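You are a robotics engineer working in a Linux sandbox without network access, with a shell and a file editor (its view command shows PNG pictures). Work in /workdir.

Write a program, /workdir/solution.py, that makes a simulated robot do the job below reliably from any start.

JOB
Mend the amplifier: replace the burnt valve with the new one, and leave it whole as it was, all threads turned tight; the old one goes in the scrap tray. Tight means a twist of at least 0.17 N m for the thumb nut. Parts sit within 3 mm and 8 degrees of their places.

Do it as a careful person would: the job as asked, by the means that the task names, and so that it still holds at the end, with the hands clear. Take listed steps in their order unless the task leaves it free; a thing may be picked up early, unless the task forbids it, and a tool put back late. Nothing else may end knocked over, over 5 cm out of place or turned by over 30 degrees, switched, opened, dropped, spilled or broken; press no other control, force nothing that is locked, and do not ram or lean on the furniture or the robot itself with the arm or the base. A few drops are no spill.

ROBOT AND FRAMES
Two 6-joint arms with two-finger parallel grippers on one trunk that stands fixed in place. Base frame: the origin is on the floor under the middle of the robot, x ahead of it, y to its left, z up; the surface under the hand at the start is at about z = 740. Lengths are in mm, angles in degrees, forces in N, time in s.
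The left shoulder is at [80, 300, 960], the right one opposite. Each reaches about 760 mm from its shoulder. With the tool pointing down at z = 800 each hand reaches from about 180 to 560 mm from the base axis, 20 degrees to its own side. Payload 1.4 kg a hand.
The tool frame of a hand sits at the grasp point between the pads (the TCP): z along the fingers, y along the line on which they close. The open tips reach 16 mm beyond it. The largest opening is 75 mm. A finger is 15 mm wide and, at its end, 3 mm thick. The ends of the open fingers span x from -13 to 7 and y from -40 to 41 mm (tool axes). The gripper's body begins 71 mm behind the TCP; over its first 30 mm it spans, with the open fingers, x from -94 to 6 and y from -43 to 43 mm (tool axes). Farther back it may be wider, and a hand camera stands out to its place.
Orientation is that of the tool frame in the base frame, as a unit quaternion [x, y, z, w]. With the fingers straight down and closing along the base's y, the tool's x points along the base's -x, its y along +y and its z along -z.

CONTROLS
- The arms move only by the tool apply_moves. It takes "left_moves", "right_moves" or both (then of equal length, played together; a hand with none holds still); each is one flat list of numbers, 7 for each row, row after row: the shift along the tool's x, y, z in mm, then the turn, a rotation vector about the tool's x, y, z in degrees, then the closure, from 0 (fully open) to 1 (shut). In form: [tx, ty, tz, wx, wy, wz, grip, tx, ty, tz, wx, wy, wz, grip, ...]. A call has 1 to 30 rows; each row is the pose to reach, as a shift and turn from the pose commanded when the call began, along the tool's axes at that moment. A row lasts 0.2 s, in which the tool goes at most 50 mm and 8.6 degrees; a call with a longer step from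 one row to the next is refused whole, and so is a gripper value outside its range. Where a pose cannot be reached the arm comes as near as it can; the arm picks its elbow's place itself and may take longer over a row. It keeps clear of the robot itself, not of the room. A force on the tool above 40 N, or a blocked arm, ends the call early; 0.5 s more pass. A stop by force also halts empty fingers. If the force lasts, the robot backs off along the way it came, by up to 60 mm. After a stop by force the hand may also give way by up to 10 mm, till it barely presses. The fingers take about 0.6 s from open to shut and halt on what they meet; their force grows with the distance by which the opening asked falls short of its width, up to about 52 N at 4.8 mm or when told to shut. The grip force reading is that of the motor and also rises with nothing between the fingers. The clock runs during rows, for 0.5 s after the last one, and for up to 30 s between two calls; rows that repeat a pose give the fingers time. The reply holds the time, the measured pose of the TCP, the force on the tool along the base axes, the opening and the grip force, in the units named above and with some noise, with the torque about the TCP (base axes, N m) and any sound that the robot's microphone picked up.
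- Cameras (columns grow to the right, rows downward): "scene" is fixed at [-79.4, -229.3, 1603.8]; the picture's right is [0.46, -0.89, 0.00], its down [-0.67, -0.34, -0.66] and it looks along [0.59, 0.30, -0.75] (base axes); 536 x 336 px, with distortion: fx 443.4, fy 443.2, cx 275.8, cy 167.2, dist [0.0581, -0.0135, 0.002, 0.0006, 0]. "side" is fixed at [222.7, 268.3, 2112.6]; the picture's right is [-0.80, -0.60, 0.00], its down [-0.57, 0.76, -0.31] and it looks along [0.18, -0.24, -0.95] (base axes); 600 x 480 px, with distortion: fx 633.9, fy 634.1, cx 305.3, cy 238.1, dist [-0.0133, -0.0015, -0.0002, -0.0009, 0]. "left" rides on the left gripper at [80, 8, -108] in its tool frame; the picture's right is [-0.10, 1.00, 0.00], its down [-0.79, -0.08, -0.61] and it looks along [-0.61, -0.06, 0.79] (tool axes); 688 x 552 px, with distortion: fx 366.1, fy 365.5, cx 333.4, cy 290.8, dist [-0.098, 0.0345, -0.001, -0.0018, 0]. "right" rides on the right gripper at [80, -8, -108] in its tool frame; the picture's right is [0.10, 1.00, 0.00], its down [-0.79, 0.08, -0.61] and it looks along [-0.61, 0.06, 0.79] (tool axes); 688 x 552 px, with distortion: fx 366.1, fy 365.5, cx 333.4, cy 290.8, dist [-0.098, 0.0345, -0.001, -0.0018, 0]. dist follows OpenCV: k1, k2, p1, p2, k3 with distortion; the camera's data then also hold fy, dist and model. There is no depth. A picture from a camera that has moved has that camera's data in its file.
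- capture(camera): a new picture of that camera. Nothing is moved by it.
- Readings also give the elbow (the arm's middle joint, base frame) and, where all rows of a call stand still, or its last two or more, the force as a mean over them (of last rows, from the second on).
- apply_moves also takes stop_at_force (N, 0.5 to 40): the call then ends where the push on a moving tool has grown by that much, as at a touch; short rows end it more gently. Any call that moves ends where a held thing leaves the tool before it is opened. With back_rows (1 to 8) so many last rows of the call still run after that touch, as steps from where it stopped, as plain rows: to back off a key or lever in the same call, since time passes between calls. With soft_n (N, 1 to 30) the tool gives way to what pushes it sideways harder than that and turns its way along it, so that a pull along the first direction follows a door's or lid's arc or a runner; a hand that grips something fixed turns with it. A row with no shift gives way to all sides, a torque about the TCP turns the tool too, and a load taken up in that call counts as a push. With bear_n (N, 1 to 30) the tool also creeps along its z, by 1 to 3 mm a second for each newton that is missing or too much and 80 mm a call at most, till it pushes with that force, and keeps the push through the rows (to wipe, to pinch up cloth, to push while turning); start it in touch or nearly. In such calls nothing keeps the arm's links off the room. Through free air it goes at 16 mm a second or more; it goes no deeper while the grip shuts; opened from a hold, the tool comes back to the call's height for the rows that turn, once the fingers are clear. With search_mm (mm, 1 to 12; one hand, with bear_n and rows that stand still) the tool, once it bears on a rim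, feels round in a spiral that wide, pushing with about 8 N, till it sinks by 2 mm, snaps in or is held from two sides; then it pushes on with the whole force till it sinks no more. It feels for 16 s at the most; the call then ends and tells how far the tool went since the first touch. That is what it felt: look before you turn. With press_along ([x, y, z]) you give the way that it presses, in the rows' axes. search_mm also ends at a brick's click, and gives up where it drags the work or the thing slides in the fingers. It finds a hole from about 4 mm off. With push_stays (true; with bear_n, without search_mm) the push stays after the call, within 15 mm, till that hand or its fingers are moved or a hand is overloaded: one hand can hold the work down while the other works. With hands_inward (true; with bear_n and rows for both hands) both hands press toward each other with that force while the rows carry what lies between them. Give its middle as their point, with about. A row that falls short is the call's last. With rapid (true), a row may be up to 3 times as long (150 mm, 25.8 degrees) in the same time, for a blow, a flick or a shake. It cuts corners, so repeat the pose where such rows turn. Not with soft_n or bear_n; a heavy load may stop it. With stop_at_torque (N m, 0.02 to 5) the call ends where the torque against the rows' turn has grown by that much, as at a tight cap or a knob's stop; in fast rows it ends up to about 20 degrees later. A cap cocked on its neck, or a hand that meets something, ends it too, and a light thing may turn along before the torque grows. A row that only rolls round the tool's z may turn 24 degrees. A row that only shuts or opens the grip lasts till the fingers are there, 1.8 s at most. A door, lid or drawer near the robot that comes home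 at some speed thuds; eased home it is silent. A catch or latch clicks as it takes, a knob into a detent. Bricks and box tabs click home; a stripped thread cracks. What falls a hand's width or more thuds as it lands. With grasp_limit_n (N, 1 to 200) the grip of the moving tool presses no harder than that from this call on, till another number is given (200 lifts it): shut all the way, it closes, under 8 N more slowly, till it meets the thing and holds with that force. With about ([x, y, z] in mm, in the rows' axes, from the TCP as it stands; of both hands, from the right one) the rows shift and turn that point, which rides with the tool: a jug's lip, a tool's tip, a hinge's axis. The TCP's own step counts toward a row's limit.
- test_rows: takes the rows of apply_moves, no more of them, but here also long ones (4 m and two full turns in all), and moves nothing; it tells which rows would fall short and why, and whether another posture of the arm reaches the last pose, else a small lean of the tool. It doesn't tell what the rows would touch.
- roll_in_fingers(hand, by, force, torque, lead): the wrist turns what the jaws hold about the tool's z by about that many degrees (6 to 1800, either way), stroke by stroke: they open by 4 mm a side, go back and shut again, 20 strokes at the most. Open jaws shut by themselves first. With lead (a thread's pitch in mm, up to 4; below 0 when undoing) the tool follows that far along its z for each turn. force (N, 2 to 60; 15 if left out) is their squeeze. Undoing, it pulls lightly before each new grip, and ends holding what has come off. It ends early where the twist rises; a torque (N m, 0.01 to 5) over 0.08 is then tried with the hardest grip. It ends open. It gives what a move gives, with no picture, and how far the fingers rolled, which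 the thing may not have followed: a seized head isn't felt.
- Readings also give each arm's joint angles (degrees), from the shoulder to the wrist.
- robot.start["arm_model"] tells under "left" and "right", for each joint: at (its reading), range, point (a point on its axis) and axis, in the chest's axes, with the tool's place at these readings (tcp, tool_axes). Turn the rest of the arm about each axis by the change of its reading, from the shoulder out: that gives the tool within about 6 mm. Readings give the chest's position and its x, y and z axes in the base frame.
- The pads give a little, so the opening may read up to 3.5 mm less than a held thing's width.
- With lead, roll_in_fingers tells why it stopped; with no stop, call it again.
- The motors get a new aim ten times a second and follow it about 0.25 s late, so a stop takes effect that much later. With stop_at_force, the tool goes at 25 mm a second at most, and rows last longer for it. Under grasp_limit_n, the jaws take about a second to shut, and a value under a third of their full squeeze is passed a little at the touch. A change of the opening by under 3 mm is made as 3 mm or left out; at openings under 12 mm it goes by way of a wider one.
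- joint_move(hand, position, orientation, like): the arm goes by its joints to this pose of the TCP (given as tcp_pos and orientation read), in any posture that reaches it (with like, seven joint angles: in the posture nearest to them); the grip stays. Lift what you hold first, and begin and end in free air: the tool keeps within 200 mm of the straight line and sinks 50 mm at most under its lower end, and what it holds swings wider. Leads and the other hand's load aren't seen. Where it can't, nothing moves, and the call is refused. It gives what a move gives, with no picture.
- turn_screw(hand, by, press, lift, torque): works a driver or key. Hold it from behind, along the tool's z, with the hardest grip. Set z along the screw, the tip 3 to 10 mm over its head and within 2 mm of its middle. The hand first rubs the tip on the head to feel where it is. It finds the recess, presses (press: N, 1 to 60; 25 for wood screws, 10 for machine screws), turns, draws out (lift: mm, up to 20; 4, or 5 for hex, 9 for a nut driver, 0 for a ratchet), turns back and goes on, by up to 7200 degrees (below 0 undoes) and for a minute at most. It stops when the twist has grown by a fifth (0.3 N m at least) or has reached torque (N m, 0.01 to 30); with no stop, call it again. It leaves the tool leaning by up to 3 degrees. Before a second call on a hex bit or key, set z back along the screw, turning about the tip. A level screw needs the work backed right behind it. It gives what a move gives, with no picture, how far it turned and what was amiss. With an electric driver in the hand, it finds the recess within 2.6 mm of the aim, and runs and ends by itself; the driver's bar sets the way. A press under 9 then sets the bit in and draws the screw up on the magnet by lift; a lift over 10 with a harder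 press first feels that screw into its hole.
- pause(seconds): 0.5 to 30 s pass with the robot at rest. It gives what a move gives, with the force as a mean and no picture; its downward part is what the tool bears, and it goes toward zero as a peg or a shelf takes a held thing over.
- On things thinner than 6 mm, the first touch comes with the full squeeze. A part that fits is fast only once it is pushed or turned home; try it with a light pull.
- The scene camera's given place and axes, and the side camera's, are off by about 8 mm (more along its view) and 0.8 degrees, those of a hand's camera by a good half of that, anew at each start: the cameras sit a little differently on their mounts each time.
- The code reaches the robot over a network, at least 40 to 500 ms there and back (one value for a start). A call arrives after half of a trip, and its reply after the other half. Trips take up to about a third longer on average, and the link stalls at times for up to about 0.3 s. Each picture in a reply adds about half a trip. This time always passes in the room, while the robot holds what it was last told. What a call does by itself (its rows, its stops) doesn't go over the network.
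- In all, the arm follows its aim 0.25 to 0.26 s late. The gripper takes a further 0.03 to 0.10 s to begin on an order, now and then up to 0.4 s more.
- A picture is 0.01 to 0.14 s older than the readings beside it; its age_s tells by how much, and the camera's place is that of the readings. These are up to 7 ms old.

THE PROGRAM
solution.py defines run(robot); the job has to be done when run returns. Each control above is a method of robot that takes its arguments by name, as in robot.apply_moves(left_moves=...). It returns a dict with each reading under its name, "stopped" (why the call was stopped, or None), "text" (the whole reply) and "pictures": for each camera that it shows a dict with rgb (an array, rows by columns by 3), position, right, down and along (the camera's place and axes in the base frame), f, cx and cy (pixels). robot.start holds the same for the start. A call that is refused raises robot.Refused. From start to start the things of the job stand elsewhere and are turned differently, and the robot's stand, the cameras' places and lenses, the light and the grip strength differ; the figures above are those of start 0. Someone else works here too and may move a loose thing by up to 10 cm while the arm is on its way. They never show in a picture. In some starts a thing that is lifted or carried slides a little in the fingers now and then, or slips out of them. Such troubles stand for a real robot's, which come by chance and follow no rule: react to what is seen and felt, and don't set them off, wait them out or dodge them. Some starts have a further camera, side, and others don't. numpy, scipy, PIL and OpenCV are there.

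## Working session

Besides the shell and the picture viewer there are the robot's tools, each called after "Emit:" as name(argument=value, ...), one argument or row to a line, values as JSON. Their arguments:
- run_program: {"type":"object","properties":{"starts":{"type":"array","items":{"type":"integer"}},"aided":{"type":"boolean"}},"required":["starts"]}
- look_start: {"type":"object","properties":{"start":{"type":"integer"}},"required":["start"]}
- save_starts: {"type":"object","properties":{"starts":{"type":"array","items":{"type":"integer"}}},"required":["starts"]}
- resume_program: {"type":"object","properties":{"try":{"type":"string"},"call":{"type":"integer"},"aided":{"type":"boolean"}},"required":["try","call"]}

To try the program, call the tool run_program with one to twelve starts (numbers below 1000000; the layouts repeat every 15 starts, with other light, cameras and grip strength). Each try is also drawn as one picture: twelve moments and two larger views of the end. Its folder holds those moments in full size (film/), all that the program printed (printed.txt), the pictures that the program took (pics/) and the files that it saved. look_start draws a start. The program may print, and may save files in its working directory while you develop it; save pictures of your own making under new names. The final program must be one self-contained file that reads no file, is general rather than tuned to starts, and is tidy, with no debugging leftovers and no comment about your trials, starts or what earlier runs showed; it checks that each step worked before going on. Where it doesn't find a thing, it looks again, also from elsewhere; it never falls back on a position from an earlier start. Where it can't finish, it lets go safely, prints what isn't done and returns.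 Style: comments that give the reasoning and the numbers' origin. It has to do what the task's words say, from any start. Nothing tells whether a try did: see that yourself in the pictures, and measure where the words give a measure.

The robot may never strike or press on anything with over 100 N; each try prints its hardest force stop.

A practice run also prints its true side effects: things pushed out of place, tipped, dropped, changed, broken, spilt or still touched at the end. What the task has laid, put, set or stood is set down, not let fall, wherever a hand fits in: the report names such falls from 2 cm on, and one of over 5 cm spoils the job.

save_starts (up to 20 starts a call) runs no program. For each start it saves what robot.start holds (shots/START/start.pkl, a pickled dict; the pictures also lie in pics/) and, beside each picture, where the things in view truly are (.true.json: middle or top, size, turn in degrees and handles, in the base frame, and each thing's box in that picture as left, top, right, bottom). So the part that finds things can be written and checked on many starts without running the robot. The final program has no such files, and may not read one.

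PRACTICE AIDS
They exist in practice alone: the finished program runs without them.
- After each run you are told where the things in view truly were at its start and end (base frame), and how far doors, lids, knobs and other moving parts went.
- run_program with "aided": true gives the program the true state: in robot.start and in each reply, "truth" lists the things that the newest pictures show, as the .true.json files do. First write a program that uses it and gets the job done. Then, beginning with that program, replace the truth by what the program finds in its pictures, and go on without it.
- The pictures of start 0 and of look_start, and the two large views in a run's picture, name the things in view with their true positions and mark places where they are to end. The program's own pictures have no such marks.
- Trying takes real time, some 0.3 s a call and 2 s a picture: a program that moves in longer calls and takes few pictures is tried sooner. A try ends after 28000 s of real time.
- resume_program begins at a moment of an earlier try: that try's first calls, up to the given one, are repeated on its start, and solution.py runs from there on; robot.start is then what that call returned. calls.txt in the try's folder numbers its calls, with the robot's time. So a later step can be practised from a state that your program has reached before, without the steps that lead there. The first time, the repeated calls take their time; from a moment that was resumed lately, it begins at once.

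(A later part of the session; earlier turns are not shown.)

```bash
cd /workdir; cat src/10_geometry.py src/20_vision.py
```

```text
"""Replace the amplifier's burnt valve.  Lengths in mm, angles in degrees, forces in N."""
import itertools
from contextlib import suppress
from functools import partial

import cv2
import numpy as np
from numpy.linalg import inv, norm
from scipy.spatial.transform import Rotation

TABLE = 740.0
UP = np.array([0.0, 0.0, 1.0])


class Trouble(Exception):
    """A step did not work out; missing is a thing that wasn't where it should be."""

    def __init__(self, what, missing=None):
        super().__init__(what)
        self.missing = missing


class NoView(Trouble):
    """The camera can't be brought to see a place."""


# ---------------------------------------------------------------- frames

def rot(x=0.0, y=0.0, z=0.0):
    """Rotation matrix of a rotation vector."""
    return cv2.Rodrigues(np.radians([float(x), float(y), float(z)]))[0]


def rotvec(R):
    return Rotation.from_matrix(R[..., :3, :3]).as_rotvec(degrees=True)


def frame(p=(0, 0, 0), R=None):
    T = np.eye(4)
    T[:3, 3] = p
    if R is not None:
        T[:3, :3] = R
    return T


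def placed(x, y, yaw, z=0.0):
    return frame((x, y, z), rot(z=yaw))


def apply(T, points):
    return np.asarray(points, float) @ T[:3, :3].T + T[:3, 3]


def unit(v):
    return v / np.maximum(norm(v, axis=-1, keepdims=True), 1e-9)


def wrap(angle):
    return (angle + 180) % 360 - 180


def bearing(v):
    return float(np.degrees(np.arctan2(v[1], v[0])))


def heading(angle):
    return np.array([np.cos(np.radians(angle)), np.sin(np.radians(angle)), 0.0])


def between(a, b):
    """Angle between two directions."""
    return float(np.degrees(np.arccos(np.clip(unit(a) @ unit(b), -1, 1))))


def motion(x, pivot=np.zeros(3)):
    """Rigid motion: a turn by x[3:] about the pivot, then a shift by x[:3]."""
    R = rot(*x[3:])
    return frame(pivot - R @ pivot + x[:3], R)


def motion_of(M, pivot):
    return np.r_[apply(M, pivot) - pivot, rotvec(M)]


def raised(T, dz):
    return frame(dz * UP) @ T


def blend(T0, T1, count):
    """Poses on the straight way from T0 to T1, without T0."""
    turn = rotvec(T1 @ inv(T0))
    return [frame(T0[:3, 3] + s * (T1[:3, 3] - T0[:3, 3]), rot(*(s * turn)) @ T0[:3, :3])
            for s in np.arange(1, count + 1) / count]


def attitude(yaw, pitch, lean=0.0):
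    """Tool axes.  With all three zero the fingers point down and the camera is behind them (-x);
    pitch swings the fingers forward about their closing line, lean swings them sideways."""
    return rot(z=yaw) @ rot(x=lean) @ rot(y=-pitch) @ np.diag([-1.0, 1.0, -1.0])


def tool_at(place, R, point=(0, 0, 0)):
    """The tool's pose that brings the given point of it to a place."""
    return frame(place - R @ point, R)


# ---------------------------------------------------------------- kinematics
# The chain of robot.start["arm_model"] with the upper arm upright and the forearm level, both arms
# counted the same way round: base yaw, shoulder, elbow, wrist pitch, wrist yaw, roll.

SIDE = {"left": 1, "right": -1}
LINKS = np.array([[0, 0, 0], [20, 0, 0], [0, 0, 264], [245, 0, 60], [74, 0, 0], [0, 0, 0]], float)
AXES = (2, 1, 1, 1, 2, 0)
FLANGE = frame((166.3, 0, -44), rot(y=90))
LOW = np.array([-148, -88, -88, -88, -88, -118.0])
HIGH = np.array([148, 118, 85, 88, 88, 118.0])


def shoulder(hand):
    return np.array([60.0, 300.0 * SIDE[hand], 960.0])


def chain(hand, q):
    """Frames of the six joints and the tool, for one or many sets of joint angles."""
    q = np.radians(q)
    T = np.broadcast_to(frame(shoulder(hand)), q.shape[:-1] + (4, 4))
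    frames = []
    for j, axis in enumerate(AXES):
        step = np.array(np.broadcast_to(frame(LINKS[j]), T.shape))
        a, b = (axis + 1) % 3, (axis + 2) % 3
        step[..., a, a] = step[..., b, b] = np.cos(q[..., j])
        step[..., b, a] = np.sin(q[..., j])
        step[..., a, b] = -step[..., b, a]
        T = T @ step
        frames.append(T)
    return np.stack(frames + [T @ FLANGE], -3)


def forward(hand, q):
    return chain(hand, q)[..., 6, :, :]


def inverse(hand, T):
    """Elbow-up joint angles of one or many tool poses; NaN beyond the arm's length."""
    F = np.asarray(T) @ inv(FLANGE)
    wrist = F[..., :3, 3] - shoulder(hand)
    yaw = np.arctan2(wrist[..., 1], wrist[..., 0])
    out = np.stack([np.cos(yaw), np.sin(yaw), 0 * yaw], -1)
    across = np.stack([-np.sin(yaw), np.cos(yaw), 0 * yaw], -1)
    along = F[..., :3, 0]
    swing = np.arcsin(np.clip((along * across).sum(-1), -1, 1))
    dip = (np.arctan2(-along[..., 2], (along * out).sum(-1)) + np.pi / 2) % (2 * np.pi) - np.pi / 2
    r = (wrist * out).sum(-1) - LINKS[1, 0] - LINKS[4, 0] * np.cos(dip)
    h = wrist[..., 2] + LINKS[4, 0] * np.sin(dip)
    a, b, d = norm(LINKS[2]), norm(LINKS[3]), np.hypot(r, h)
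    with np.errstate(invalid="ignore"):
        upper = np.pi / 2 - np.arctan2(h, r) - np.arccos((a * a + d * d - b * b) / (2 * a * d))
        elbow = np.arcsin((a * a + b * b - d * d) / (2 * a * b)) + np.arctan2(LINKS[3, 2], LINKS[3, 0])
    normal = out * np.sin(dip)[..., None] + UP * np.cos(dip)[..., None]
    roll = np.arctan2((F[..., :3, 1] * normal).sum(-1), (F[..., :3, 2] * normal).sum(-1))
    return np.degrees(np.stack([yaw, upper, elbow, dip - upper - elbow, swing, roll], -1))


def slack(q):
    """Degrees left to the nearest joint limit.  The elbow is straight at -76 degrees; from -62 on
    small corrections of the tool would need large ones of the joints, so that counts as a limit."""
    left = np.minimum(np.minimum(q - LOW, HIGH - q).min(-1), q[..., 2] + 62)
    return np.nan_to_num(left, nan=-99.0)


def strain(q):
    """0 to 1 as the arm stretches out.  The hand truly lies up to 15 mm beyond where it is read, so
    from an elbow of -42 degrees on the arm may be at its end unawares, and then falls short."""
    return np.clip(np.nan_to_num(-42 - q[..., 2]) / 15, 0, 1)


def tool_slopes(hand, q, point=(0, 0, 0)):
    """Columns: shift of a point of the tool and the tool's turn, for one degree of each joint."""
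    F = chain(hand, q)
    axes = F[np.arange(6), :3, AXES]
    return np.c_[np.radians(np.cross(axes, apply(F[6], point) - F[:6, :3, 3])), axes].T

# ---------------------------------------------------------------- edge fitting
# Things are modelled as boxes and cylinders.  Their visible edges are projected into a picture and
# moved till they lie on colour steps of the expected kind.

# Typical RGB of each material's top and side faces; only the ratios between them are used.
COLOURS = {
    "table": ((160, 108, 62), (160, 108, 62)), "red": ((100, 48, 48), (85, 42, 32)),
    "dark": ((60, 56, 54), (44, 36, 32)), "cream": ((165, 145, 110), (165, 145, 110)),
    "brass": ((160, 122, 45), (105, 68, 20)), "steel": ((170, 160, 150), (110, 95, 85)),
    "slot": ((28, 20, 18), (28, 20, 18)), "white": ((190, 180, 165), (150, 135, 120)),
    "ply": ((190, 150, 90), (125, 90, 45)), "hole": ((100, 70, 35), (100, 70, 35)),
    "glass": ((110, 92, 76), (110, 92, 76)),
    "black": ((45, 41, 39), (45, 41, 39)), "bore": ((60, 40, 12), (60, 40, 12)),
    "milk": ((170, 160, 145), (170, 160, 145)),
}


def features(rgb):
    """Log brightness, red over green, green over blue: their steps don't depend on light or cast."""
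    r, g, b = np.moveaxis(np.log(np.asarray(rgb, np.float32) + 12), -1, 0)
    return np.stack([0.3 * (r + g), 1.6 * (r - g), 1.2 * (g - b)], -1)


def face_steps():
    """The step of the features across an edge between any two faces.  Cameras blur hue more than
    brightness, so only half of the change in hue shows at the edge itself."""
    faces = np.reshape(list(COLOURS.values()), (-1, 3)).astype(float)
    middle, change = (faces[:, None] + faces) / 2, faces[:, None] - faces
    light = change @ (0.3, 0.59, 0.11)
    change = light[..., None] + 0.5 * (change - light[..., None])
    return 5 * (features(middle + change / 10) - features(middle - change / 10))


FACE_STEPS = face_steps()
FACE_INDEX = {name: 2 * i for i, name in enumerate(COLOURS)}


class View:
    """A picture with its camera; pose is the camera's frame (right, down, along)."""

    def __init__(self, picture):
        self.rgb = picture["rgb"]
        self.height, self.width = self.rgb.shape[:2]
        self.K = np.array([[picture["f"], 0, picture["cx"]],
                           [0, picture.get("fy", picture["f"]), picture["cy"]], [0, 0, 1]])
        self.dist = np.array(picture.get("dist", np.zeros(5)), float)
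        u, _, v = np.linalg.svd(np.c_[picture["right"], picture["down"], picture["along"]])
        self.pose = frame(picture["position"], u @ v)
        self.hidden = np.zeros((self.height, self.width), np.uint8)
        self.smooth = cv2.GaussianBlur(self.rgb.astype(np.float32), (0, 0), 0.7)
        self.features = features(self.smooth)
        self.slopes = {}

    @property
    def eye(self):
        return self.pose[:3, 3]

    def project(self, points):
        c = apply(inv(self.pose), points)
        x, y = np.moveaxis(c[..., :2] / np.maximum(c[..., 2:], 1e-3), -1, 0)
        k1, k2, p1, p2, k3 = self.dist
        r = np.minimum(x * x + y * y, 2.2)    # the lens polynomial only holds inside the picture
        g = 1 + r * (k1 + r * (k2 + r * k3))
        u = x * g + 2 * p1 * x * y + p2 * (r + 2 * x * x)
        v = y * g + p1 * (r + 2 * y * y) + 2 * p2 * x * y
        return np.stack([self.K[0, 0] * u + self.K[0, 2], self.K[1, 1] * v + self.K[1, 2]], -1)

    def rays(self, pixels):
        n = cv2.undistortPointsIter(np.reshape(pixels, (-1, 1, 2)).astype(float), self.K, self.dist,
                                    None, None, (cv2.TERM_CRITERIA_COUNT, 20, 0)).reshape(-1, 2)
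        return unit(np.c_[n, np.ones(len(n))] @ self.pose[:3, :3].T)

    def at_height(self, pixels, z):
        d = self.rays(pixels)
        return self.eye + d * ((z - self.eye[2]) / np.minimum(d[:, 2:], -1e-3))

    def sample(self, image, pixels, outside=0):
        p = np.atleast_3d(pixels).astype(np.float32) if pixels.ndim == 3 else pixels[None].astype(np.float32)
        how = cv2.INTER_NEAREST if image.dtype == np.uint8 else cv2.INTER_LINEAR
        got = cv2.remap(image, p[..., 0], p[..., 1], how, borderValue=outside)
        return got if pixels.ndim == 3 else got[0]

    def shows(self, pixels):
        """Which pixels are inside the picture and not covered by the hand."""
        return self.sample(self.hidden, pixels, 1) == 0

    def slope_table(self, blur):
        """Direction of the colour gradient at each pixel, blurred and flattened, with an empty border."""
        if not self.slopes:
            soft = cv2.GaussianBlur(self.features, (0, 0), 1.0)
            g = np.concatenate([cv2.Sobel(soft, cv2.CV_32F, 1, 0), cv2.Sobel(soft, cv2.CV_32F, 0, 1)], 2) / 8
            g /= np.sqrt((g * g).sum(2, keepdims=True) + 0.035 ** 2)    # wood grain stays below 0.035
            g[self.hidden > 0] = 0
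            self.slopes[0] = g
        if blur not in self.slopes:
            soft = cv2.GaussianBlur(self.slopes[0], (0, 0), blur)
            self.slopes[blur] = np.pad(soft, ((1, 1), (1, 1), (0, 0))).reshape(-1, 6)
        return self.slopes[blur]

    def edge_score(self, pixels, expected, blur):
        """How well each set of pixels lies on gradients like the expected ones."""
        u, v = np.moveaxis(np.clip(pixels + 1.5, 0, (self.width + 1, self.height + 1)).astype(np.int32), -1, 0)
        return np.einsum("zpk,pk->z", self.slope_table(blur).take(v * (self.width + 2) + u, 0), expected)


class Body:
    """A rigid thing.  Solids are (material, box) with box = (x0, x1, y0, y1, z0, z1) or (material,
    cylinder) with cylinder = (x, y, radius, z0, z1).  Material None only hides what lies behind."""

    def __init__(self, solids, pose=None, step=3.0):
        self.solids, self.step = solids, step
        self.pose = np.eye(4) if pose is None else pose
        parts = [part for k, (material, size) in enumerate(solids) if material for part in self.rims(k, size)]
        self.fixed_edges = parts

    def rims(self, k, size):
        if len(size) == 5:
            x, y, r, z0, z1 = size
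            a = np.linspace(0, 2 * np.pi, max(10, int(9 * r / self.step)), endpoint=False)
            for z in (z0, z1) if z1 - z0 > 1 else (z1,):
                yield k, np.c_[x + r * np.cos(a), y + r * np.sin(a), z + 0 * a], np.c_[-np.sin(a), np.cos(a), 0 * a]
            return
        spans = np.reshape(size, (3, 2))
        faces = [s if s[1] - s[0] > 1 else s[1:] for s in spans]
        for a, (lo, hi) in enumerate(spans):
            if hi - lo > 5:
                t = np.linspace(lo + 2.5, hi - 2.5, max(1, int((hi - lo - 2) / self.step)))
                for u in faces[(a + 1) % 3]:
                    for v in faces[(a + 2) % 3]:
                        yield k, np.roll(np.c_[t, u + 0 * t, v + 0 * t], a, 1), np.tile(np.eye(3)[a], (len(t), 1))

    def edges(self, eye):
        """Points, directions, solids and radii of curvature of all edges, with the cylinders'
        outlines as seen from the eye."""
        ex, ey, _ = apply(inv(self.pose), eye)
        parts = [(*part, 0) for part in self.fixed_edges]
        for k, (material, size) in enumerate(self.solids):
            if material and len(size) == 5 and size[4] - size[3] > 4:
                x, y, r, z0, z1 = size
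                z = np.arange(z0 + 1.5, z1 - 1, 0.7 * self.step)
                half = np.degrees(np.arccos(r / max(np.hypot(ex - x, ey - y), r)))
                for angle in bearing((ex - x, ey - y)) + np.array([-half, half]):
                    parts.append((k, (x, y, 0) + r * heading(angle) + z[:, None] * UP, np.tile(UP, (len(z), 1)), r))
        solid, points, directions, radius = zip(*parts)
        counts = [len(p) for p in points]
        return (apply(self.pose, np.vstack(points)), np.vstack(directions) @ self.pose[:3, :3].T,
                np.repeat(solid, counts), np.repeat(radius, counts))

    def intercept(self, eye, rays, depth, face):
        """Shorten depth, and note the face, where a ray meets this body first."""
        o, d = apply(inv(self.pose), eye), rays @ self.pose[:3, :3]
        d = np.where(np.abs(d) < 1e-9, 1e-9, d)
        for material, size in self.solids:
            if len(size) == 6:
                t = np.sort((np.reshape(size, (3, 2)) - o[:, None]) / d[:, :, None], 2)
                enter, leave, cap = t[:, :, 0].max(1), t[:, :, 1].min(1), t[:, 2, 0]
            else:
                c = o[:2] - size[:2]
                a, b = (d[:, :2] ** 2).sum(1), d[:, :2] @ c
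                root = np.sqrt(np.maximum(b * b - a * (c @ c - size[2] ** 2), 0))
                cap, end = np.sort((np.array(size[3:]) - o[2]) / d[:, 2:], 1).T
                enter, leave = np.maximum((-b - root) / a, cap), np.minimum((-b + root) / a, end)
            hit = (enter < leave) & (enter > 0) & (enter < depth)
            depth[hit] = enter[hit]
            face[hit] = FACE_INDEX[material] + (cap < enter)[hit] if material else -1


def cast(bodies, eye, rays):
    """Distance to, and face index of, what each ray meets first; the table if nothing else."""
    depth = np.where(rays[:, 2] < -0.02, (TABLE - eye[2]) / np.minimum(rays[:, 2], -0.02), 5000.0)
    face = np.zeros(len(rays), int)
    for body in bodies:
        body.intercept(eye, rays, depth, face)
    return depth, face


class Outline:
    """The visible edge points of some bodies, with the normal and the colour step of each.
    aloft: what lies behind them need not be the table, it may as well be pale or dark."""

    def __init__(self, view, bodies, others=(), border=0, aloft=False):
        found = [body.edges(view.eye) for body in bodies]
        points, tangents, solid, radius = (np.concatenate(part) for part in zip(*found))
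        body = np.concatenate([np.full(len(part[0]), i) for i, part in enumerate(found)])
        rays, distance = unit(points - view.eye), norm(points - view.eye, axis=1)
        across = np.cross(rays, tangents)
        aside = unit(across) * 1.5 / view.K[0, 0]
        (t1, f1), (t2, f2) = (cast([*bodies, *others], view.eye, unit(rays + s * aside)) for s in (1, -1))
        step = FACE_STEPS[f1, f2]
        pixels = view.project(points)
        # A ray that passes just inside a round outline meets the surface well before that outline.
        inside = 1.5 * distance / view.K[0, 0]
        nearer = 1.5 + 3 * inside + np.sqrt(2 * radius * inside) / np.maximum(norm(across, axis=1), 0.25)
        keep = ((np.abs(np.minimum(t1, t2) - distance) < nearer)
                & (f1 >= 0) & (f2 >= 0) & (norm(step, axis=1) > 0.05) & (norm(across, axis=1) > 0.25)
                & (rays @ view.pose[:3, 2] > 0.4) & (pixels > 3 - border).all(1)
                & (pixels < np.array([view.width, view.height]) - 4 + border).all(1))
        self.points, self.steps, pixels = points[keep], unit(step[keep]), pixels[keep]
        self.body, self.solid = body[keep], solid[keep]
        self.rivals = []
        for face in (FACE_INDEX["white"], FACE_INDEX["black"]) if aloft else ():
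            rival = FACE_STEPS[np.where(f1, f1, face), np.where(f2, f2, face)][keep]
            self.rivals.append(unit(rival) * (norm(rival, axis=1, keepdims=True) > 0.2))
        along = unit(view.project(self.points + 0.2 * tangents[keep]) - pixels)
        self.normals = along[:, ::-1] * (-1, 1)
        side = view.project(self.points + 0.2 * unit(across[keep])) - pixels
        self.normals *= np.sign((side * self.normals).sum(1))[:, None]

    def gradients(self):
        return (self.normals[:, :, None] * self.steps[:, None, :]).reshape(-1, 6).astype(np.float32)


def pixel_jacobian(view, points, pivot):
    here = view.project(points)
    return np.stack([view.project(apply(motion(d, pivot), points)) - here for d in 0.02 * np.eye(6)], -1) / 0.02


def rough_guesses(view, outline, spread, pivot):
    """The few best of some thousand random motions, narrowed down on ever sharper gradients."""
    rng = np.random.default_rng(0)
    some = rng.permutation(len(outline.points))[:260]
    pixels, expected = view.project(outline.points[some]), outline.gradients()[some]
    J = pixel_jacobian(view, outline.points[some], pivot) @ spread
    across = np.einsum("pi,pik->pk", outline.normals[some], J)
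    metric = across.T @ across / len(across)    # z @ metric @ z: mean square shift of the edges in pixels
    size = spread.shape[1]
    guesses = rng.normal(size=(2400, size)) * rng.choice([0.5, 1, 1, 1], (2400, 1))
    for blur, reach, keep in ((4, 4, 40), (4, 2.5, 30), (2, 1.5, 20), (2, 1, 12), (1, 0.6, 4)):
        moved = pixels + (guesses @ J.reshape(-1, size).T).reshape(len(guesses), -1, 2)
        ranked = guesses[np.argsort(-view.edge_score(moved, expected, blur))[:600]]
        best = []
        while len(ranked) and len(best) < keep:
            best.append(ranked[0])
            d = ranked - ranked[0]
            ranked = ranked[((d @ metric) * d).sum(1) > max(1.3 * reach, 2.5) ** 2]
        jitter = np.linalg.cholesky(inv(metric / reach ** 2 + 4 * np.eye(size)))
        guesses = np.vstack([best, np.repeat(best, 35, 0) + rng.normal(size=(35 * len(best), size)) @ jitter.T])
    return best


def edge_candidates(view, pixels, outline, reach):
    """Along each normal: where the picture's edges lie (pixels) and how like the expected step they are."""
    t = np.arange(-reach - 1, reach + 1.01, 0.5)
    line = pixels[:, None] + t[None, :, None] * outline.normals[:, None]
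    along = 1.2 * (outline.normals[:, ::-1] * (-1, 1))[:, None]
    colour, plain = (sum(view.sample(image, line + s * along) for s in (-1, 0, 1)) / 3
                     for image in (view.features, view.smooth))
    seen = view.shows(line).all(1) & view.shows(line[:, [0, -1]] + 2 * along).all(1)
    step = (colour[:, 2:] - colour[:, :-2])[:, 1:-1]
    size = norm(step, axis=2) + 1e-6
    cosine = np.einsum("ptk,rpk->rpt", step, [outline.steps, *outline.rivals]).max(0) / size
    likeness = np.clip(cosine, 0, 1) ** 2 * np.minimum(size / 0.06, 1)
    # The place comes from the plain values, as the logarithm would pull it to the dark side.
    slope = norm(plain[:, 2:] - plain[:, :-2], axis=2)
    a, b, c = slope[:, :-2], slope[:, 1:-1], slope[:, 2:]
    peak = (b > a) & (b >= c) & (size > 0.018) & seen[:, None]
    place = t[2:-2] + 0.25 * peak * (a - c) / np.minimum(a - 2 * b + c, -1e-6)
    return place, peak * likeness * np.sqrt(b / (b.max(1, keepdims=True) + 1e-6)), seen


class Fit:
    """Robust least squares for the motion spread @ z (z of unit variance) of an outline."""

    # Edges are found to half a pixel, but some eight neighbouring points share each error.
    VARIANCE = 0.5 ** 2 * 8

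    def __init__(self, view, outline, spread, pivot, z, reaches):
        rows = np.arange(len(outline.points))
        for reach in reaches:
            points = apply(motion(spread @ z, pivot), outline.points)
            place, likeness, self.seen = edge_candidates(view, view.project(points), outline, reach)
            full = np.einsum("pi,pik->pk", outline.normals, pixel_jacobian(view, points, pivot))
            J, dz = full @ spread, np.zeros(len(z))
            for width in np.maximum(reach * np.array([0.5, 0.35, 0.25, 0.2, 0.2]), 0.6):
                weights = likeness / (1 + ((place - (J @ dz)[:, None]) / width) ** 2) ** 2
                pick = weights.argmax(1)
                self.weights, target = weights[rows, pick], place[rows, pick]
                A = J.T * self.weights / self.VARIANCE
                dz = np.linalg.solve(A @ J + np.eye(len(z)), A @ target - z)
            z = z + dz
        self.z, self.outline, self.residuals = z, outline, target - J @ dz
        self.information = (full.T * self.weights) @ full / self.VARIANCE
        self.motion = motion(spread @ z, pivot)
        moved = view.project(apply(self.motion, outline.points)) - view.project(outline.points)
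        self.shift = float(np.sqrt(np.mean((moved * outline.normals).sum(1) ** 2)))    # of the edges, in pixels
        self.support = float(self.weights.sum())
        self.quality = self.support / max(int(self.seen.sum()), 12)


def fit(view, bodies, spread, pivot, others=(), aloft=False):
    """The motion that lays the bodies on the picture, or None if they are out of view.
    spread: six deviations (shift, turn about the pivot) or a root of their covariance."""
    spread = np.diag(spread) if np.ndim(spread) == 1 else spread
    spread, pivot = spread[:, spread.any(0)].astype(float), np.array(pivot, float)
    outline = Outline(view, bodies, others, 30, aloft)
    if len(outline.points) < 8:
        return None
    guesses = rough_guesses(view, outline, spread, pivot) + [np.zeros(spread.shape[1])]
    best = max((Fit(view, outline, spread, pivot, z, (5, 2.5)) for z in guesses),
               key=lambda f: f.support - 0.5 * f.z @ f.z)
    # What is visible, and where cylinders have their outline, has changed with the motion.
    before = [body.pose for body in bodies]
    for body in bodies:
        body.pose = best.motion @ body.pose
    outline = Outline(view, bodies, others, 0, aloft)
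    for body, pose in zip(bodies, before):
        body.pose = pose
    if len(outline.points) < 8:
        return None
    outline.points = apply(inv(best.motion), outline.points)
    return Fit(view, outline, spread, pivot, best.z, (3, 2))
```

```bash
cd /workdir; cat src/30_arm.py src/40_parts.py
```

```text
# ---------------------------------------------------------------- the arm

# Spheres round the moving parts; sizes are those of the task's text and of the hand's pictures.
# The shut finger on the +y side is a wedge: at each z of the tool, its far edge (x) and half its thickness.
FINGER_ROWS = [(14.5, -6, 1.5), (8, -10.5, 2.1), (0, -16, 2.7), (-10, -23, 3.5), (-20, -30, 5), (-32, -42, 6.7),
               (-46, -64, 8.7), (-60, -97, 11)]
FINGER_SPHERES = [((x, r, z), r) for z, far, r in FINGER_ROWS for x in np.linspace(6 - r, far + r, 4)]
# The hand and the arm: (frame of the chain, centre, radius).
ARM_SPHERES = ([(6, (x, y, -80), 17) for x in (-78, -56, -32, -8) for y in (-30, 0, 30)]
               + [(6, (-44, 0, z), 32) for z in (-105, -135, -166)]
               + [(6, (85, 0, -115), 21), (6, (50, 0, -113), 12), (6, (15, 0, -110), 12)]
               + [(3, (74, 0, 55), 42), (3, (0, 0, 0), 45), (3, (30, 0, 45), 38), (2, (0, 0, 0), 55)]
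               + [(2, (x, 0, 60), 38) for x in (60, 120, 185)])
# What the hand's camera sees of a finger and of the rail behind it, as corners in the tool frame.
FINGER_CORNERS = [(6, 0, 16), (6, 2.5, 16), (-5, 0, 16), (-5, 2.5, 16), (-50, 0, -40), (-90, 0, -61),
                  (-90, 24, -61), (4, 24, -61), (4, 0, -61), (4, 18, -38), (4, 0, -75), (4, 24, -75)]
FINGER_TIP = np.array([6.0, 1.8, 16.0])
FULL_OPENING = 75.0
NO_EFFORT = np.zeros(3), np.zeros(3)


def box_distance(points, pose, box):
    """Signed distance of points from a box."""
    p, spans = apply(inv(pose), points), np.reshape(box, (3, 2))
    d = np.maximum(spans[:, 0] - p, p - spans[:, 1])
    return norm(np.maximum(d, 0), axis=-1) + np.minimum(d.max(-1), 0)


def distance(points, obstacles):
    """Distance of points from the nearest of the obstacles (pose, box); what is beyond 120 mm doesn't matter."""
    least = np.full(points.shape[:-1], 120.0)
    for pose, box in obstacles:
        spans = np.reshape(box, (3, 2))
        offset = points - apply(pose, spans.mean(1))
        near = np.einsum("...i,...i->...", offset, offset) < (np.maximum(least, 0) + norm(np.diff(spans)) / 2) ** 2
        least[near] = np.minimum(least[near], box_distance(points[near], pose, box))
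    return least


class Arm:
    """One arm.  Its readings are off by offsets of the joints, of its foot and of the hand, which
    are learnt from pictures; all poses that go in and out of this class are true ones."""

    # Deviations of these offsets (six joints; shift and turn of the foot; of the hand) before any
    # picture: the task names 2 to 6 degrees for the hand, nearly all from the wrist.  The foot's yaw
    # and level place can't be told from the work's place, so they stay zero.
    UNKNOWN = np.array([0.01, 1, 1, 3, 3, 3, 0.01, 0.01, 6, 0.3, 0.8, 0.01, 8, 8, 8, 0.5, 0.5, 0.5])
    # Play of the gears: a joint trails its motor by this much.
    BACKLASH = np.array([0.17, 0.06, 0.03, 0.06, 0.05, 0.06])
    # N m for a radian between aim and joint; they agree with the sag under the cage's weight.
    STIFFNESS = np.array([80, 80, 80, 10, 10, 10.0])
    # Stick and slip make a joint's smallest moves this uncertain.
    JERK = np.array([0.1, 0.2, 0.25, 0.1, 0.08, 0.06])

    def __init__(self, robot, hand):
        self.robot, self.hand = robot, hand
        self.errors = np.zeros(18)
        self.trail = np.zeros(6)
        self.heard = ""    # the sounds since this was last emptied
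        self.read(robot.start)
        self.aim = self.sent = self.q.copy()         # sent: the aim with the effort
        self.sure = False                            # whether that is just what the robot has
        self.effort = NO_EFFORT                      # force that the tool is to exert, and where in it
        self.closure = 0.0
        self.load = []    # spheres (centre, radius) of what is held, in the tool frame
        self.given_mount = inv(self.reading) @ View(robot.start["pictures"][hand]).pose
        self.mount = self.given_mount.copy()    # the camera as seen from the real fingers
        # Friction stops each joint this far short of its aim, going down and going up.
        self.dead = np.array([[0.5, 1.2, 0.85, 0.9, 0.75, 0.75]] * 2)

    # -- readings and the error model

    def read(self, reply):
        side, key = SIDE[self.hand], self.hand + "_"
        j = reply[key + "joint angles"]
        joints = np.array([-side * j[0], j[1], j[3] - 90, j[4], side * (j[5] - 90), -side * j[6]])
        self.reading = frame(reply[key + "tcp_pos"], Rotation.from_quat(reply[key + "orientation"]).as_matrix())
        # The joints are rounded to 0.1 degree, which is up to a millimetre at the tool; its place is
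        # read to 0.1 mm.  Least squares gets the best of both.
        model = forward(self.hand, joints)
        weight = 0.03 / np.array([0.1, 0.1, 0.1, 0.05, 0.05, 0.05])
        A = tool_slopes(self.hand, joints) * weight[:, None]
        q = joints + np.linalg.solve(A.T @ A + np.eye(6), A.T @ (weight * motion_of(self.reading @ inv(model), model[:3, 3])))
        if hasattr(self, "q"):
            self.trail = np.clip(self.trail - (q - self.q), -self.BACKLASH, self.BACKLASH)
        self.q, self.reply = q, reply
        self.opening = reply[key + "opening"]
        self.twist = reply[key + "wrist_torque"][2]    # about the vertical, N m
        self.heard += str(reply.get("heard") or "")

    @staticmethod
    def sag(q):
        """What the arm's weight adds to the joints, as measured against pictures: the shoulder and the
        wrist bend with their load, and the wrist's play falls to the loaded side."""
        r = np.radians(q)
        dip, sag = r[..., 1:4].sum(-1), np.zeros_like(r)
        pitch, yaw = np.cos(dip), -np.sin(r[..., 4]) * np.sin(dip)
        sag[..., 1] = 0.25 * np.sin(r[..., 1])
        sag[..., 3] = 0.36 * pitch + 0.08 * np.tanh(25 * pitch)
        sag[..., 4] = 0.1 * yaw + 0.1 * np.tanh(8 * yaw)
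        return sag

    def foot(self, errors):
        return motion(errors[6:12], shoulder(self.hand))

    def camera_pose(self, q, errors):
        return (self.foot(errors) @ forward(self.hand, q + errors[:6] + self.sag(q))
                @ motion(errors[12:]) @ self.given_mount)

    def hand_offset(self):
        return motion(self.errors[12:]) @ self.given_mount @ inv(self.mount)

    def pose_at(self, q):
        return self.camera_pose(q, self.errors) @ inv(self.mount)

    @property
    def joints(self):
        return self.q + self.trail

    @property
    def pose(self):
        return self.pose_at(self.joints)

    def joints_for(self, poses):
        q = inverse(self.hand, inv(self.foot(self.errors)) @ np.asarray(poses) @ inv(self.hand_offset())) - self.errors[:6]
        return q - self.sag(q)

    def look(self):
        """A picture from the hand, placed by the error model, with the hand itself masked."""
        reply = self.robot.capture(camera=self.hand)
        self.heard += str(reply.get("heard") or "")
        view = View(reply["pictures"][self.hand])
        view.pose = self.camera_pose(self.joints, self.errors)
        pose = self.pose
        for side in (1, -1):
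            corners = (np.array(FINGER_CORNERS) + (0, self.opening / 2 + self.closure * 1.5, 0)) * (1, side, 1)
            cv2.fillConvexPoly(view.hidden, cv2.convexHull(np.int32(view.project(apply(pose, corners)))), 1)
        rail = view.project(apply(pose, [(-70, -45, -64), (-70, 45, -64), (0, -45, -62), (0, 45, -62)]))
        view.hidden[int(rail[2:, 1].min()) - 8:] = 1
        margin = 7 if (self.mount != self.given_mount).any() else 45
        view.hidden = cv2.dilate(view.hidden, np.ones((margin, margin), np.uint8))
        return view

    # -- clearance

    def spheres(self, q, opening=None, load=None):
        """Centres (poses x spheres x 3) and radii of the fingers, the arm and the load."""
        half = (self.opening if opening is None else opening) / 2
        parts = [(6, (x, side * (y + half), z), r) for (x, y, z), r in FINGER_SPHERES for side in (1, -1)]
        parts += ARM_SPHERES + [(6, c, r) for c, r in (self.load if load is None else load)]
        frames = self.foot(self.errors) @ chain(self.hand, np.atleast_2d(q) + self.errors[:6])
        frames[:, 6] = frames[:, 6] @ self.hand_offset()
        index, centres, radii = (np.array(part) for part in zip(*parts))
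        spread = np.zeros((len(index), 7, 4))
        spread[np.arange(len(index)), index] = np.c_[centres, np.ones(len(index))]
        return spread.reshape(-1, 28) @ frames[:, :, :3].swapaxes(2, 3).reshape(-1, 28, 3), radii

    def gaps(self, q, obstacles, opening=None, load=None):
        """Gap of each sphere to the obstacles (pose, box) and the table, for each set of joint angles."""
        q = np.atleast_2d(q)
        reached = slack(q) > 1
        centres, radii = self.spheres(q[reached], opening, load)
        gaps = np.full((len(q), len(radii)), -99.0)
        gaps[reached] = np.minimum(distance(centres, obstacles), centres[..., 2] - TABLE) - radii
        return gaps

    def clearance(self, q, obstacles, opening=None):
        return self.gaps(q, obstacles, opening).min(1)

    def merit(self, poses, obstacles, opening):
        """How good poses are to work in: 1 with room to spare; 0 or less with the finger tips 1.5 mm
        from an obstacle, the rest of the fingers 3 mm, the arm 7 mm, or a joint 3 degrees from its limit."""
        q = self.joints_for(poses).reshape(-1, 6)
        gaps = np.split(self.gaps(q, obstacles, opening, []), [len(FINGER_SPHERES), 2 * len(FINGER_SPHERES)], 1)
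        spare = [(gaps[0].min(1) - 1.5) / 2.5, (gaps[1].min(1) - 3) / 4, (gaps[2].min(1) - 7) / 7, (slack(q) - 3) / 5]
        return (1 - np.exp(-np.maximum(spare, -3)).sum(0) - 0.3 * strain(q)).reshape(np.shape(poses)[:-2])

    def route(self, goal, obstacles, gap):
        """Joint waypoints to the goal: straight if that is clear, else by the shortest of many detours."""
        start = np.clip(self.q, LOW + 1.5, HIGH - 1.5)
        ends = self.clearance(np.array([start, goal]), obstacles)

        def clear(a, b, first, last):
            # Near its ends a way need not be clearer than these ends are.
            count = int(np.abs(b - a).max() / 2.5) + 2
            s = np.linspace(0, 1, count)
            need = np.minimum.reduce([gap + 0 * s, first - 2 + 1.2 * s * count, last - 2 + 1.2 * (1 - s) * count])
            return (self.clearance(a + s[:, None] * (b - a), obstacles) >= need).all()

        if clear(start, goal, *ends):
            return [goal]
        rng = np.random.default_rng(0)
        weight = np.array([1.5, 1.5, 1.2, 0.7, 0.6, 0.4])
        vias = (start + rng.random((1500, 1)) * (goal - start)
                + rng.normal(size=(1500, 6)) / weight * rng.uniform(4, 30, (1500, 1)))
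        vias = vias[self.clearance(vias, obstacles) > gap + 5]
        # A load is kept low, so that it can't fall far.
        heights = bool(self.load) * np.maximum(forward(self.hand, vias)[:, 2, 3], 950)
        vias = vias[np.argsort(norm((vias - start) * weight, axis=1) + norm((vias - goal) * weight, axis=1) + heights / 2)]
        # Out of a narrow place, the way is straight up.
        above = self.joints_for([raised(self.pose_at(q), dz) for dz in (60, 120, 180) for q in (start, goal)])
        outward, inward = [], []
        for via in np.vstack([vias[:20], above[slack(above) > 1], vias[20:150], vias[150::4]]):
            out, back = clear(start, via, ends[0], 99), clear(via, goal, 99, ends[1])
            if out and back:
                return [via, goal]
            outward += [via] * int(out)
            inward += [via] * int(back)
        for a in outward[:25]:
            for b in inward[:25]:
                if clear(a, b, 99, 99):
                    return [a, b, goal]
        if gap > 10:
            return self.route(goal, obstacles, 0.6 * gap)
        raise Trouble("no clear way for the arm")

    # -- moving

    def with_effort(self, aim):
        """The joints are springs: set off from the aim by this much, they exert the effort."""
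        force, point = self.effort
        torques = np.degrees(tool_slopes(self.hand, aim, point)[:3]).T @ force / 1000
        return np.clip(aim + np.degrees(torques / self.STIFFNESS), LOW + 0.6, HIGH - 0.6)

    def send(self, aims, **options):
        """Play joint aims, one a row.  Steps that are too long for a row are split."""
        if not self.sure:
            self.renew_aim()
        path = [self.sent]
        for aim in map(self.with_effort, aims):
            for count in itertools.count(1):
                part = np.linspace(path[-1], aim, count + 1)
                steps = inv(forward(self.hand, part[:-1])) @ forward(self.hand, part[1:])
                # A load is carried at half speed.  As the elbow nears straight (-76 degrees), its brisk
                # moves read as ever larger forces, so they are kept small.
                if (norm(steps[:, :3, 3], axis=1).max() < (20 if self.load else 40)
                        and norm(rotvec(steps), axis=1).max() < 8.3
                        and abs(part[1, 2] - part[0, 2]) < (max(part[:, 2].min() + 76, 17) / 27) ** 2):
                    break
            path += list(part[1:])
        for first in range(1, len(path), 30):
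            part = np.array(path[first:first + 30])
            steps = inv(forward(self.hand, self.sent)) @ forward(self.hand, part)
            rows = np.c_[steps[:, :3, 3], rotvec(steps), np.full(len(steps), self.closure)]
            try:
                self.read(self.robot.apply_moves(**{self.hand + "_moves": rows.ravel().tolist()}, **options))
            except self.robot.Refused as refusal:
                raise Trouble("a move was refused: %s" % refusal)
            self.sent = part[-1]
            if self.reply["stopped"] or "out of reach" in self.reply["text"]:
                self.aim, self.sent, self.sure = self.q, self.q, False
                raise Trouble("the arm stopped: %s" % (self.reply["stopped"] or "out of reach"))
            if self.load and self.opening < 4:
                raise Trouble("the fingers are empty")
        self.aim = aims[-1]

    def renew_aim(self):
        """Rows count from the last aim, which is only roughly known at the start and after a stop, so
        set it anew.  That is refused while the hand touches something; till then the rough one will do."""
        q, here = self.q, forward(self.hand, self.q)
        with suppress(self.robot.Refused):
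            self.read(self.robot.joint_move(hand=self.hand, position=here[:3, 3].tolist(),
                                            orientation=Rotation.from_matrix(here[:3, :3]).as_quat().tolist(),
                                            like=self.reply[self.hand + "_joint angles"]))
            self.sent, self.sure = q, not self.reply["stopped"]

    @property
    def middle(self):
        """The aim, counted from the joints, that just bears the arm's weight."""
        return (self.dead[1] - self.dead[0]) / 2

    def lead(self, way):
        """How far the aim has to run ahead of joints that move the given way (-1 to 1 each)."""
        return way * np.where(way > 0, self.dead[1], self.dead[0])

    def run_joints(self, path, learn=True, **options):
        """Follow joint angles, with the aim ahead by the friction."""
        path = np.asarray(path)
        if not (slack(path) > -1).all():
            raise Trouble("a pose is out of reach")
        steps = np.diff(np.vstack([self.joints, path]), axis=0)
        way, trail, aims = np.zeros(6), self.trail, []
        for q, step in zip(path, steps):
            way = np.clip(way + step / 0.12, -1, 1)
            trail = np.clip(trail - step, -self.BACKLASH, self.BACKLASH)
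            aims.append(q - trail + self.lead(way))
        before = self.q
        self.send(aims + aims[-1:] * 2, **options)
        if learn:
            for j in np.flatnonzero((np.abs(way) == 1) & (way * (self.q - before) > 0.5)):
                short = np.clip(way[j] * (self.aim[j] - self.q[j]), 0, 2.2)
                self.dead[int(way[j] > 0), j] += 0.25 * (short - self.dead[int(way[j] > 0), j])

    def travel(self, goal, obstacles, gap=15):
        """Go to a pose through free air."""
        goal = self.joints_for(goal)
        if slack(goal) < 0:
            raise Trouble("a pose is out of reach")
        for q in self.route(goal, obstacles, gap):
            # The last bit is taken slowly, so that the joints don't coast past it.
            near = q - (q - self.joints) * min(0.5, 1.5 / max(np.abs(q - self.joints).max(), 1e-6))
            self.run_joints([near, q])

    def follow(self, poses, **options):
        self.run_joints(self.joints_for(poses), **options)

    def line(self, goal, step=8.0, **options):
        """Go straight to a pose, step mm a row."""
        far = max(norm(goal[:3, 3] - self.pose[:3, 3]) / step, norm(rotvec(goal @ inv(self.pose))) / (0.6 * step))
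        self.follow(blend(self.pose, goal, int(far) + 1), **options)

    def approach(self, goal, point=(0, 0, 0), **tolerances):
        """Go straight to a pose near other things.  On a long way the joints may run some
        millimetres past their aim, so the last 6 mm are a move of their own."""
        way = goal[:3, 3] - self.pose[:3, 3]
        if norm(way) > 9:
            self.line(frame(-6 * unit(way)) @ goal)
        self.line(goal, step=2)
        return self.settle(goal, point, **tolerances)

    def settle(self, goal, point=(0, 0, 0), level=0.4, height=1.6, turn=1.0, tries=8):
        """Nudge the tool onto a pose, till the given point of it is within the tolerances."""
        weight = 1 / np.array([level, level, height, turn, turn, turn])
        boost = np.zeros((2, 6))
        for attempt in range(tries + 1):
            miss = weight * motion_of(goal @ inv(self.pose), apply(self.pose, point))
            if attempt == tries or max(norm(miss[:2]), abs(miss[2]), norm(miss[3:])) < 1:
                break
            # Each joint that moves adds its own jerk, so take the set that is likely to end nearest.
            J = tool_slopes(self.hand, self.q, point) * weight[:, None]
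            plans = []
            for bits in range(1, 64):
                A = J * (bits >> np.arange(6) & 1)
                step = np.linalg.solve(A.T @ A + np.diag(0.1 * (A * A).sum(0) + 1e-6), A.T @ miss)
                plans.append((norm(miss - A @ step) ** 2 + norm(A * self.JERK) ** 2, step))
            step = min(plans, key=lambda plan: plan[0])[1]
            way, before = np.sign(step.round(4)), self.q
            step = step + np.abs(way) * (self.trail + way * self.BACKLASH)
            # A steady aim makes a joint stick and then jump.  A push of two rows moves it by about
            # 0.6 of what the push has beyond the friction, and can be as small as needed.
            side = (way > 0).astype(int), np.arange(6)
            push = np.where(way, step / 0.6 + self.lead(way) + way * boost[side], self.middle)
            self.send([before + push] * 2 + [before + step + self.middle] * 2)
            boost[side] += 0.8 * np.clip(way * (before + step - self.q), -0.3, 0.3)
        LOG("  settle", attempt, miss / weight)
        return attempt < tries

    def relax(self):
        """Take the aim back to where the joints are, so that they push on nothing."""
        self.send([self.q + self.middle])

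    def open_to(self, opening):
        self.closure = float(np.clip(1 - opening / FULL_OPENING, 0, 1))
        self.send([self.aim])

    def grip(self, force):
        """Shut with a limited force; returns the opening."""
        self.closure = 1.0
        self.send([self.q + self.middle] * 2, grasp_limit_n=force)
        return self.opening


# ---------------------------------------------------------------- the parts
# The amplifier's frame: origin on the floor under the middle socket, x to the right as one faces the
# knobs, y to the back.  All sizes were measured in hand-camera pictures.

DECK = 796.0
CHASSIS = [("red", (-130, 130, -38, 102, 748, 794)), ("cream", (-122.5, 122.5, -38.5, -38, 751.5, 791)),
           ("dark", (-111, -33.3, 58, 86, DECK, 857.5)), ("dark", (40.3, 104, 58, 86, DECK, 845.5)),
           ("steel", (4, 72, 14.8, DECK, 846)),
           (None, (-102, -42, 46, 98, DECK, 850)), (None, (48, 96, 46, 98, DECK, 840)),
           (None, (-3, 23, -56, -38, 762, 788)), (None, (45, 71, -56, -38, 762, 788))]    # the knobs, with 3 mm to spare
# Under the cage: two posts that end in studs, three sockets with a dot in front, two sound valves.
STUD_X = 101.0
STUD_TOP = 905.0
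STUD_LEAD, THREAD = 8.5, 6.5    # a nut slides this far down a stud, and is then screwed down this far
SOCKET = 799.0
INSIDE = ([("steel", (x, 0, r, z0, z1)) for x in (-STUD_X, STUD_X) for r, z0, z1 in ((4.5, DECK, 888), (3, 888, STUD_TOP))]
          + [("white", (x, 0, 18, DECK, SOCKET)) for x in (-60, 0, 60)]
          + [("white", (x, -22, 1.8, DECK, DECK + 0.1)) for x in (-60, 0, 60)]
          + [(None, (-60, 0, 15.5, SOCKET, 857)), (None, (60, 0, 17, SOCKET, 867))])

# The cage's frame is the amplifier's when it is in place.
CAGE_TOP = 890.0
HANDLE = np.array([0, 0, 918.0])
CAGE = [("dark", (-113, 113, -31, 31, DECK, CAGE_TOP)), (None, (-45, 45, -5.5, 5.5, CAGE_TOP, 924))]
SLOTS = [("slot", (s * x - 1.8, s * x + 1.8, -19, 19, CAGE_TOP, CAGE_TOP + 0.1))
         for s in (-1, 1) for x in (4, 12, 20, 28, 52, 60, 68, 76, 84)]

# A nut's frame is at the foot of its hub.
NUT = [("brass", (0, 0, 11.85, 5.5, 13.7)), ("brass", (0, 0, 6.5, 0, 5.5)),
       ("bore", (0, 0, 3.25, 13.7, 13.8)), ("bore", (0, 0, 3.25, -0.1, 0))]
NUT_HEAD = np.array([0, 0, 10.5])
NUT_RESTS = (0, 45, 90, 180)     # its tilts at rest: on the hub, on hub and rim, on the rim, on the head

CLOSED = CHASSIS + CAGE + [("brass", (x, 0, 11.85, CAGE_TOP + 5.5, CAGE_TOP + 13.7)) for x in (-STUD_X, STUD_X)]

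# A valve's frame is at the bottom of its base, z toward the dome, the white line on the -y side.
SPIGOT, PINS = 14.0, 11.0
VALVE_MIDDLE = np.array([0, 0, 32.0])
VALVE_FOOT = [("black", (0, 0, 15.5, 0, 17)), ("black", (0, 0, 3.9, -SPIGOT, 0))]
NEW_VALVE = VALVE_FOOT + [("glass", (0, 0, 14.2, 17, 68)), (None, (0, 0, 12, 68, 77))]
BURNT_VALVE = VALVE_FOOT + [("bore", (0, 0, 14.2, 17, 64)), ("milk", (0, 0, 14.2, 64, 67)),
                            ("milk", (0, 0, 13, 67, 70.5)), ("milk", (0, 0, 10.5, 70.5, 74)), ("milk", (0, 0, 6, 74, 77))]

# The block with a hole in which a valve can stand, and the scrap tray.
STAND_TOP = 760.0
STAND = [("ply", (-28, 28, -28, 28, TABLE, STAND_TOP)), ("hole", (0, 0, 10.5, STAND_TOP, STAND_TOP + 0.1))]
TRAY_SIZE = np.array([85.0, 130.0])
TRAY_FLOOR, TRAY_RIM = 744.0, 766.0
TRAY = ([(None, (x, x + 3, -65, 65, TABLE, TRAY_RIM)) for x in (-42.5, 39.5)]
        + [(None, (-42.5, 42.5, y, y + 3, TABLE, TRAY_RIM)) for y in (-65, 62)]
        + [(None, (-42.5, 42.5, -65, 65, TABLE + 1, TRAY_FLOOR))])

# Of each thing: its solids; the point about which it is fitted; the spacing of its edge points; the
# least share of them that a true match finds; and, if it is carried, the spheres that stand for it,
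# its greatest height, its weight, its least and greatest width in the fingers, the opening with which they come to it and the axis of the
# round part that they grip.
VALVE = dict(middle=VALVE_MIDDLE, step=1.5, least=0.13, tallest=95, weight=0.4, widths=(25, 32), opening=36, axle=(VALVE_MIDDLE, UP),
             spheres=[((0, 0, -5), 10)] + [((0, 0, z), 15.5) for z in (9, 27, 45, 63)])
MODELS = {
    "chassis": dict(solids=CHASSIS + INSIDE, middle=(0, 0, 830), step=2.5, least=0.15),
    "cage": dict(solids=CAGE + SLOTS, middle=(0, 0, 880), step=3.0, least=0.25, tallest=128, weight=2.85, widths=(6, 13), opening=32,
                 axle=(HANDLE, (1, 0, 0)),
                 spheres=[((x, y, z), 14) for x in np.linspace(-103, 103, 8) for y in (-20, 20) for z in (808, 843, 880)]),
    "nut": dict(solids=NUT, middle=NUT_HEAD, step=1.5, least=0.19, tallest=25, weight=0.3, widths=(10, 28), opening=36,
                axle=(NUT_HEAD, UP), spheres=[((0, 0, 9), 12)]),
    "new valve": dict(solids=NEW_VALVE, **VALVE),
    "burnt valve": dict(solids=BURNT_VALVE, **VALVE),
    "stand": dict(solids=STAND, middle=(0, 0, STAND_TOP), step=2.0, least=0.15),
    "tray": dict(solids=TRAY, middle=(0, 0, TRAY_RIM), step=3.0),
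}


class Thing(Body):
    """A body that the arm has to keep clear of."""

    def __init__(self, name, pose=None):
        self.name = name
        self.__dict__.update(MODELS[name])
        super().__init__(self.solids, pose, self.step)
        self.edge_points = np.vstack([np.empty((0, 3))] + [points for _, points, _ in self.fixed_edges])

    def boxes(self):
        sizes = [s if len(s) == 6 else (s[0] - s[2], s[0] + s[2], s[1] - s[2], s[1] + s[2], s[3], s[4])
                 for _, s in self.solids]
        return [(self.pose, s) for s in sizes if s[5] - s[4] > 3]

    def load(self, grasp):
        """Its spheres in the tool frame; grasp is its pose there."""
        return [(apply(grasp, centre), radius) for centre, radius in self.spheres]

    def balls(self):
        """The centres and the radii of its spheres."""
        return [np.array(part) for part in zip(*self.spheres)]

    def fills(self, opening):
        return self.widths[0] < opening < self.widths[1]

    def rest_height(self, R):
        """Of its middle over what it lies on, in one or many attitudes."""
        return (R[..., 2, :] @ (self.middle - self.edge_points).T).max(-1)

    def inner_points(self):
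        centres, radii = self.balls()
        return np.vstack([centres + 0.4 * radii[:, None] * way for way in np.r_[np.eye(3), -np.eye(3)]])

    def is_level(self, pose):
        """Is it tilted so as it rests on something flat?"""
        return abs(between(pose[:3, 2], UP) - 90 * ("valve" in self.name)) < 5

    def attitudes(self):
        """How it may lie after a fall.  The cage can only roll about its length."""
        if self.name == "cage":
            yaw = bearing(self.pose[:2, 0])
            return ([rot(z=yaw + turn) for turn in range(-90, 90, 5)]
                    + [rot(z=yaw + turn) @ rot(x=roll) for turn in range(-30, 31, 10) for roll in range(15, 360, 15)])
        return [rot(z=yaw) @ rot(y=tilt) for tilt in range(0, 181, 15) for yaw in np.linspace(
            0, 360, 1 + int(24 * np.sin(np.radians(tilt))) * (1 + (tilt == 90)), endpoint=False)]

    def room(self, poses, obstacles):
        """Its gap to the obstacles in each of the poses."""
        centres, radii = self.balls()
        points = centres @ poses[..., :3, :3].swapaxes(-1, -2) + poses[..., None, :3, 3]
        return (distance(points, obstacles) - radii).min(-1)


def lying(x, y, yaw):
    """A valve on the table, its dome toward yaw.  The base is wider than the glass, so the dome is lower."""
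    return frame((x, y, TABLE + 15.3), rot(z=yaw) @ rot(y=91.4)) @ frame(-VALVE_MIDDLE)


def not_wood(light, red, yellow):
    return red + yellow < -0.5


# Places on the table (in the amplifier's frame) to look at, the likeliest first; and the table's
# extent, up to the leaflet that stands behind the amplifier.
TABLE_SPOTS = [(-200, -80), (-230, 80), (-40, -130), (-300, -150), (-130, -220), (110, -170), (-330, 30), (-190, 160),
               (200, -40), (0, 150)]
TABLE_TOP = (-396, 420, -303, 200)

# How a thing is sought on the table: its pose at a place, its footprint and height, the turns that
# differ, and its colour (by brightness, red over green, green over blue, each less that of the wood).
SOUGHT = {
    "new valve": (lying, (-32, 36, -14, 14), 15, range(0, 360, 6), not_wood),
    "burnt valve": (lying, (-32, 36, -14, 14), 15, range(0, 360, 6), lambda light, red, yellow: (red + yellow < -0.4) | (light < -0.4)),
    "cage": (lambda *place: placed(*place, TABLE - DECK), (-113, 113, -31, 31), 70, range(0, 180, 4), not_wood),
    "stand": (placed, (-28, 28, -28, 28), 15, range(0, 90, 8), lambda light, red, yellow: (red < -0.1) & (yellow - red > 0.08) & (light > 0)),
}
```

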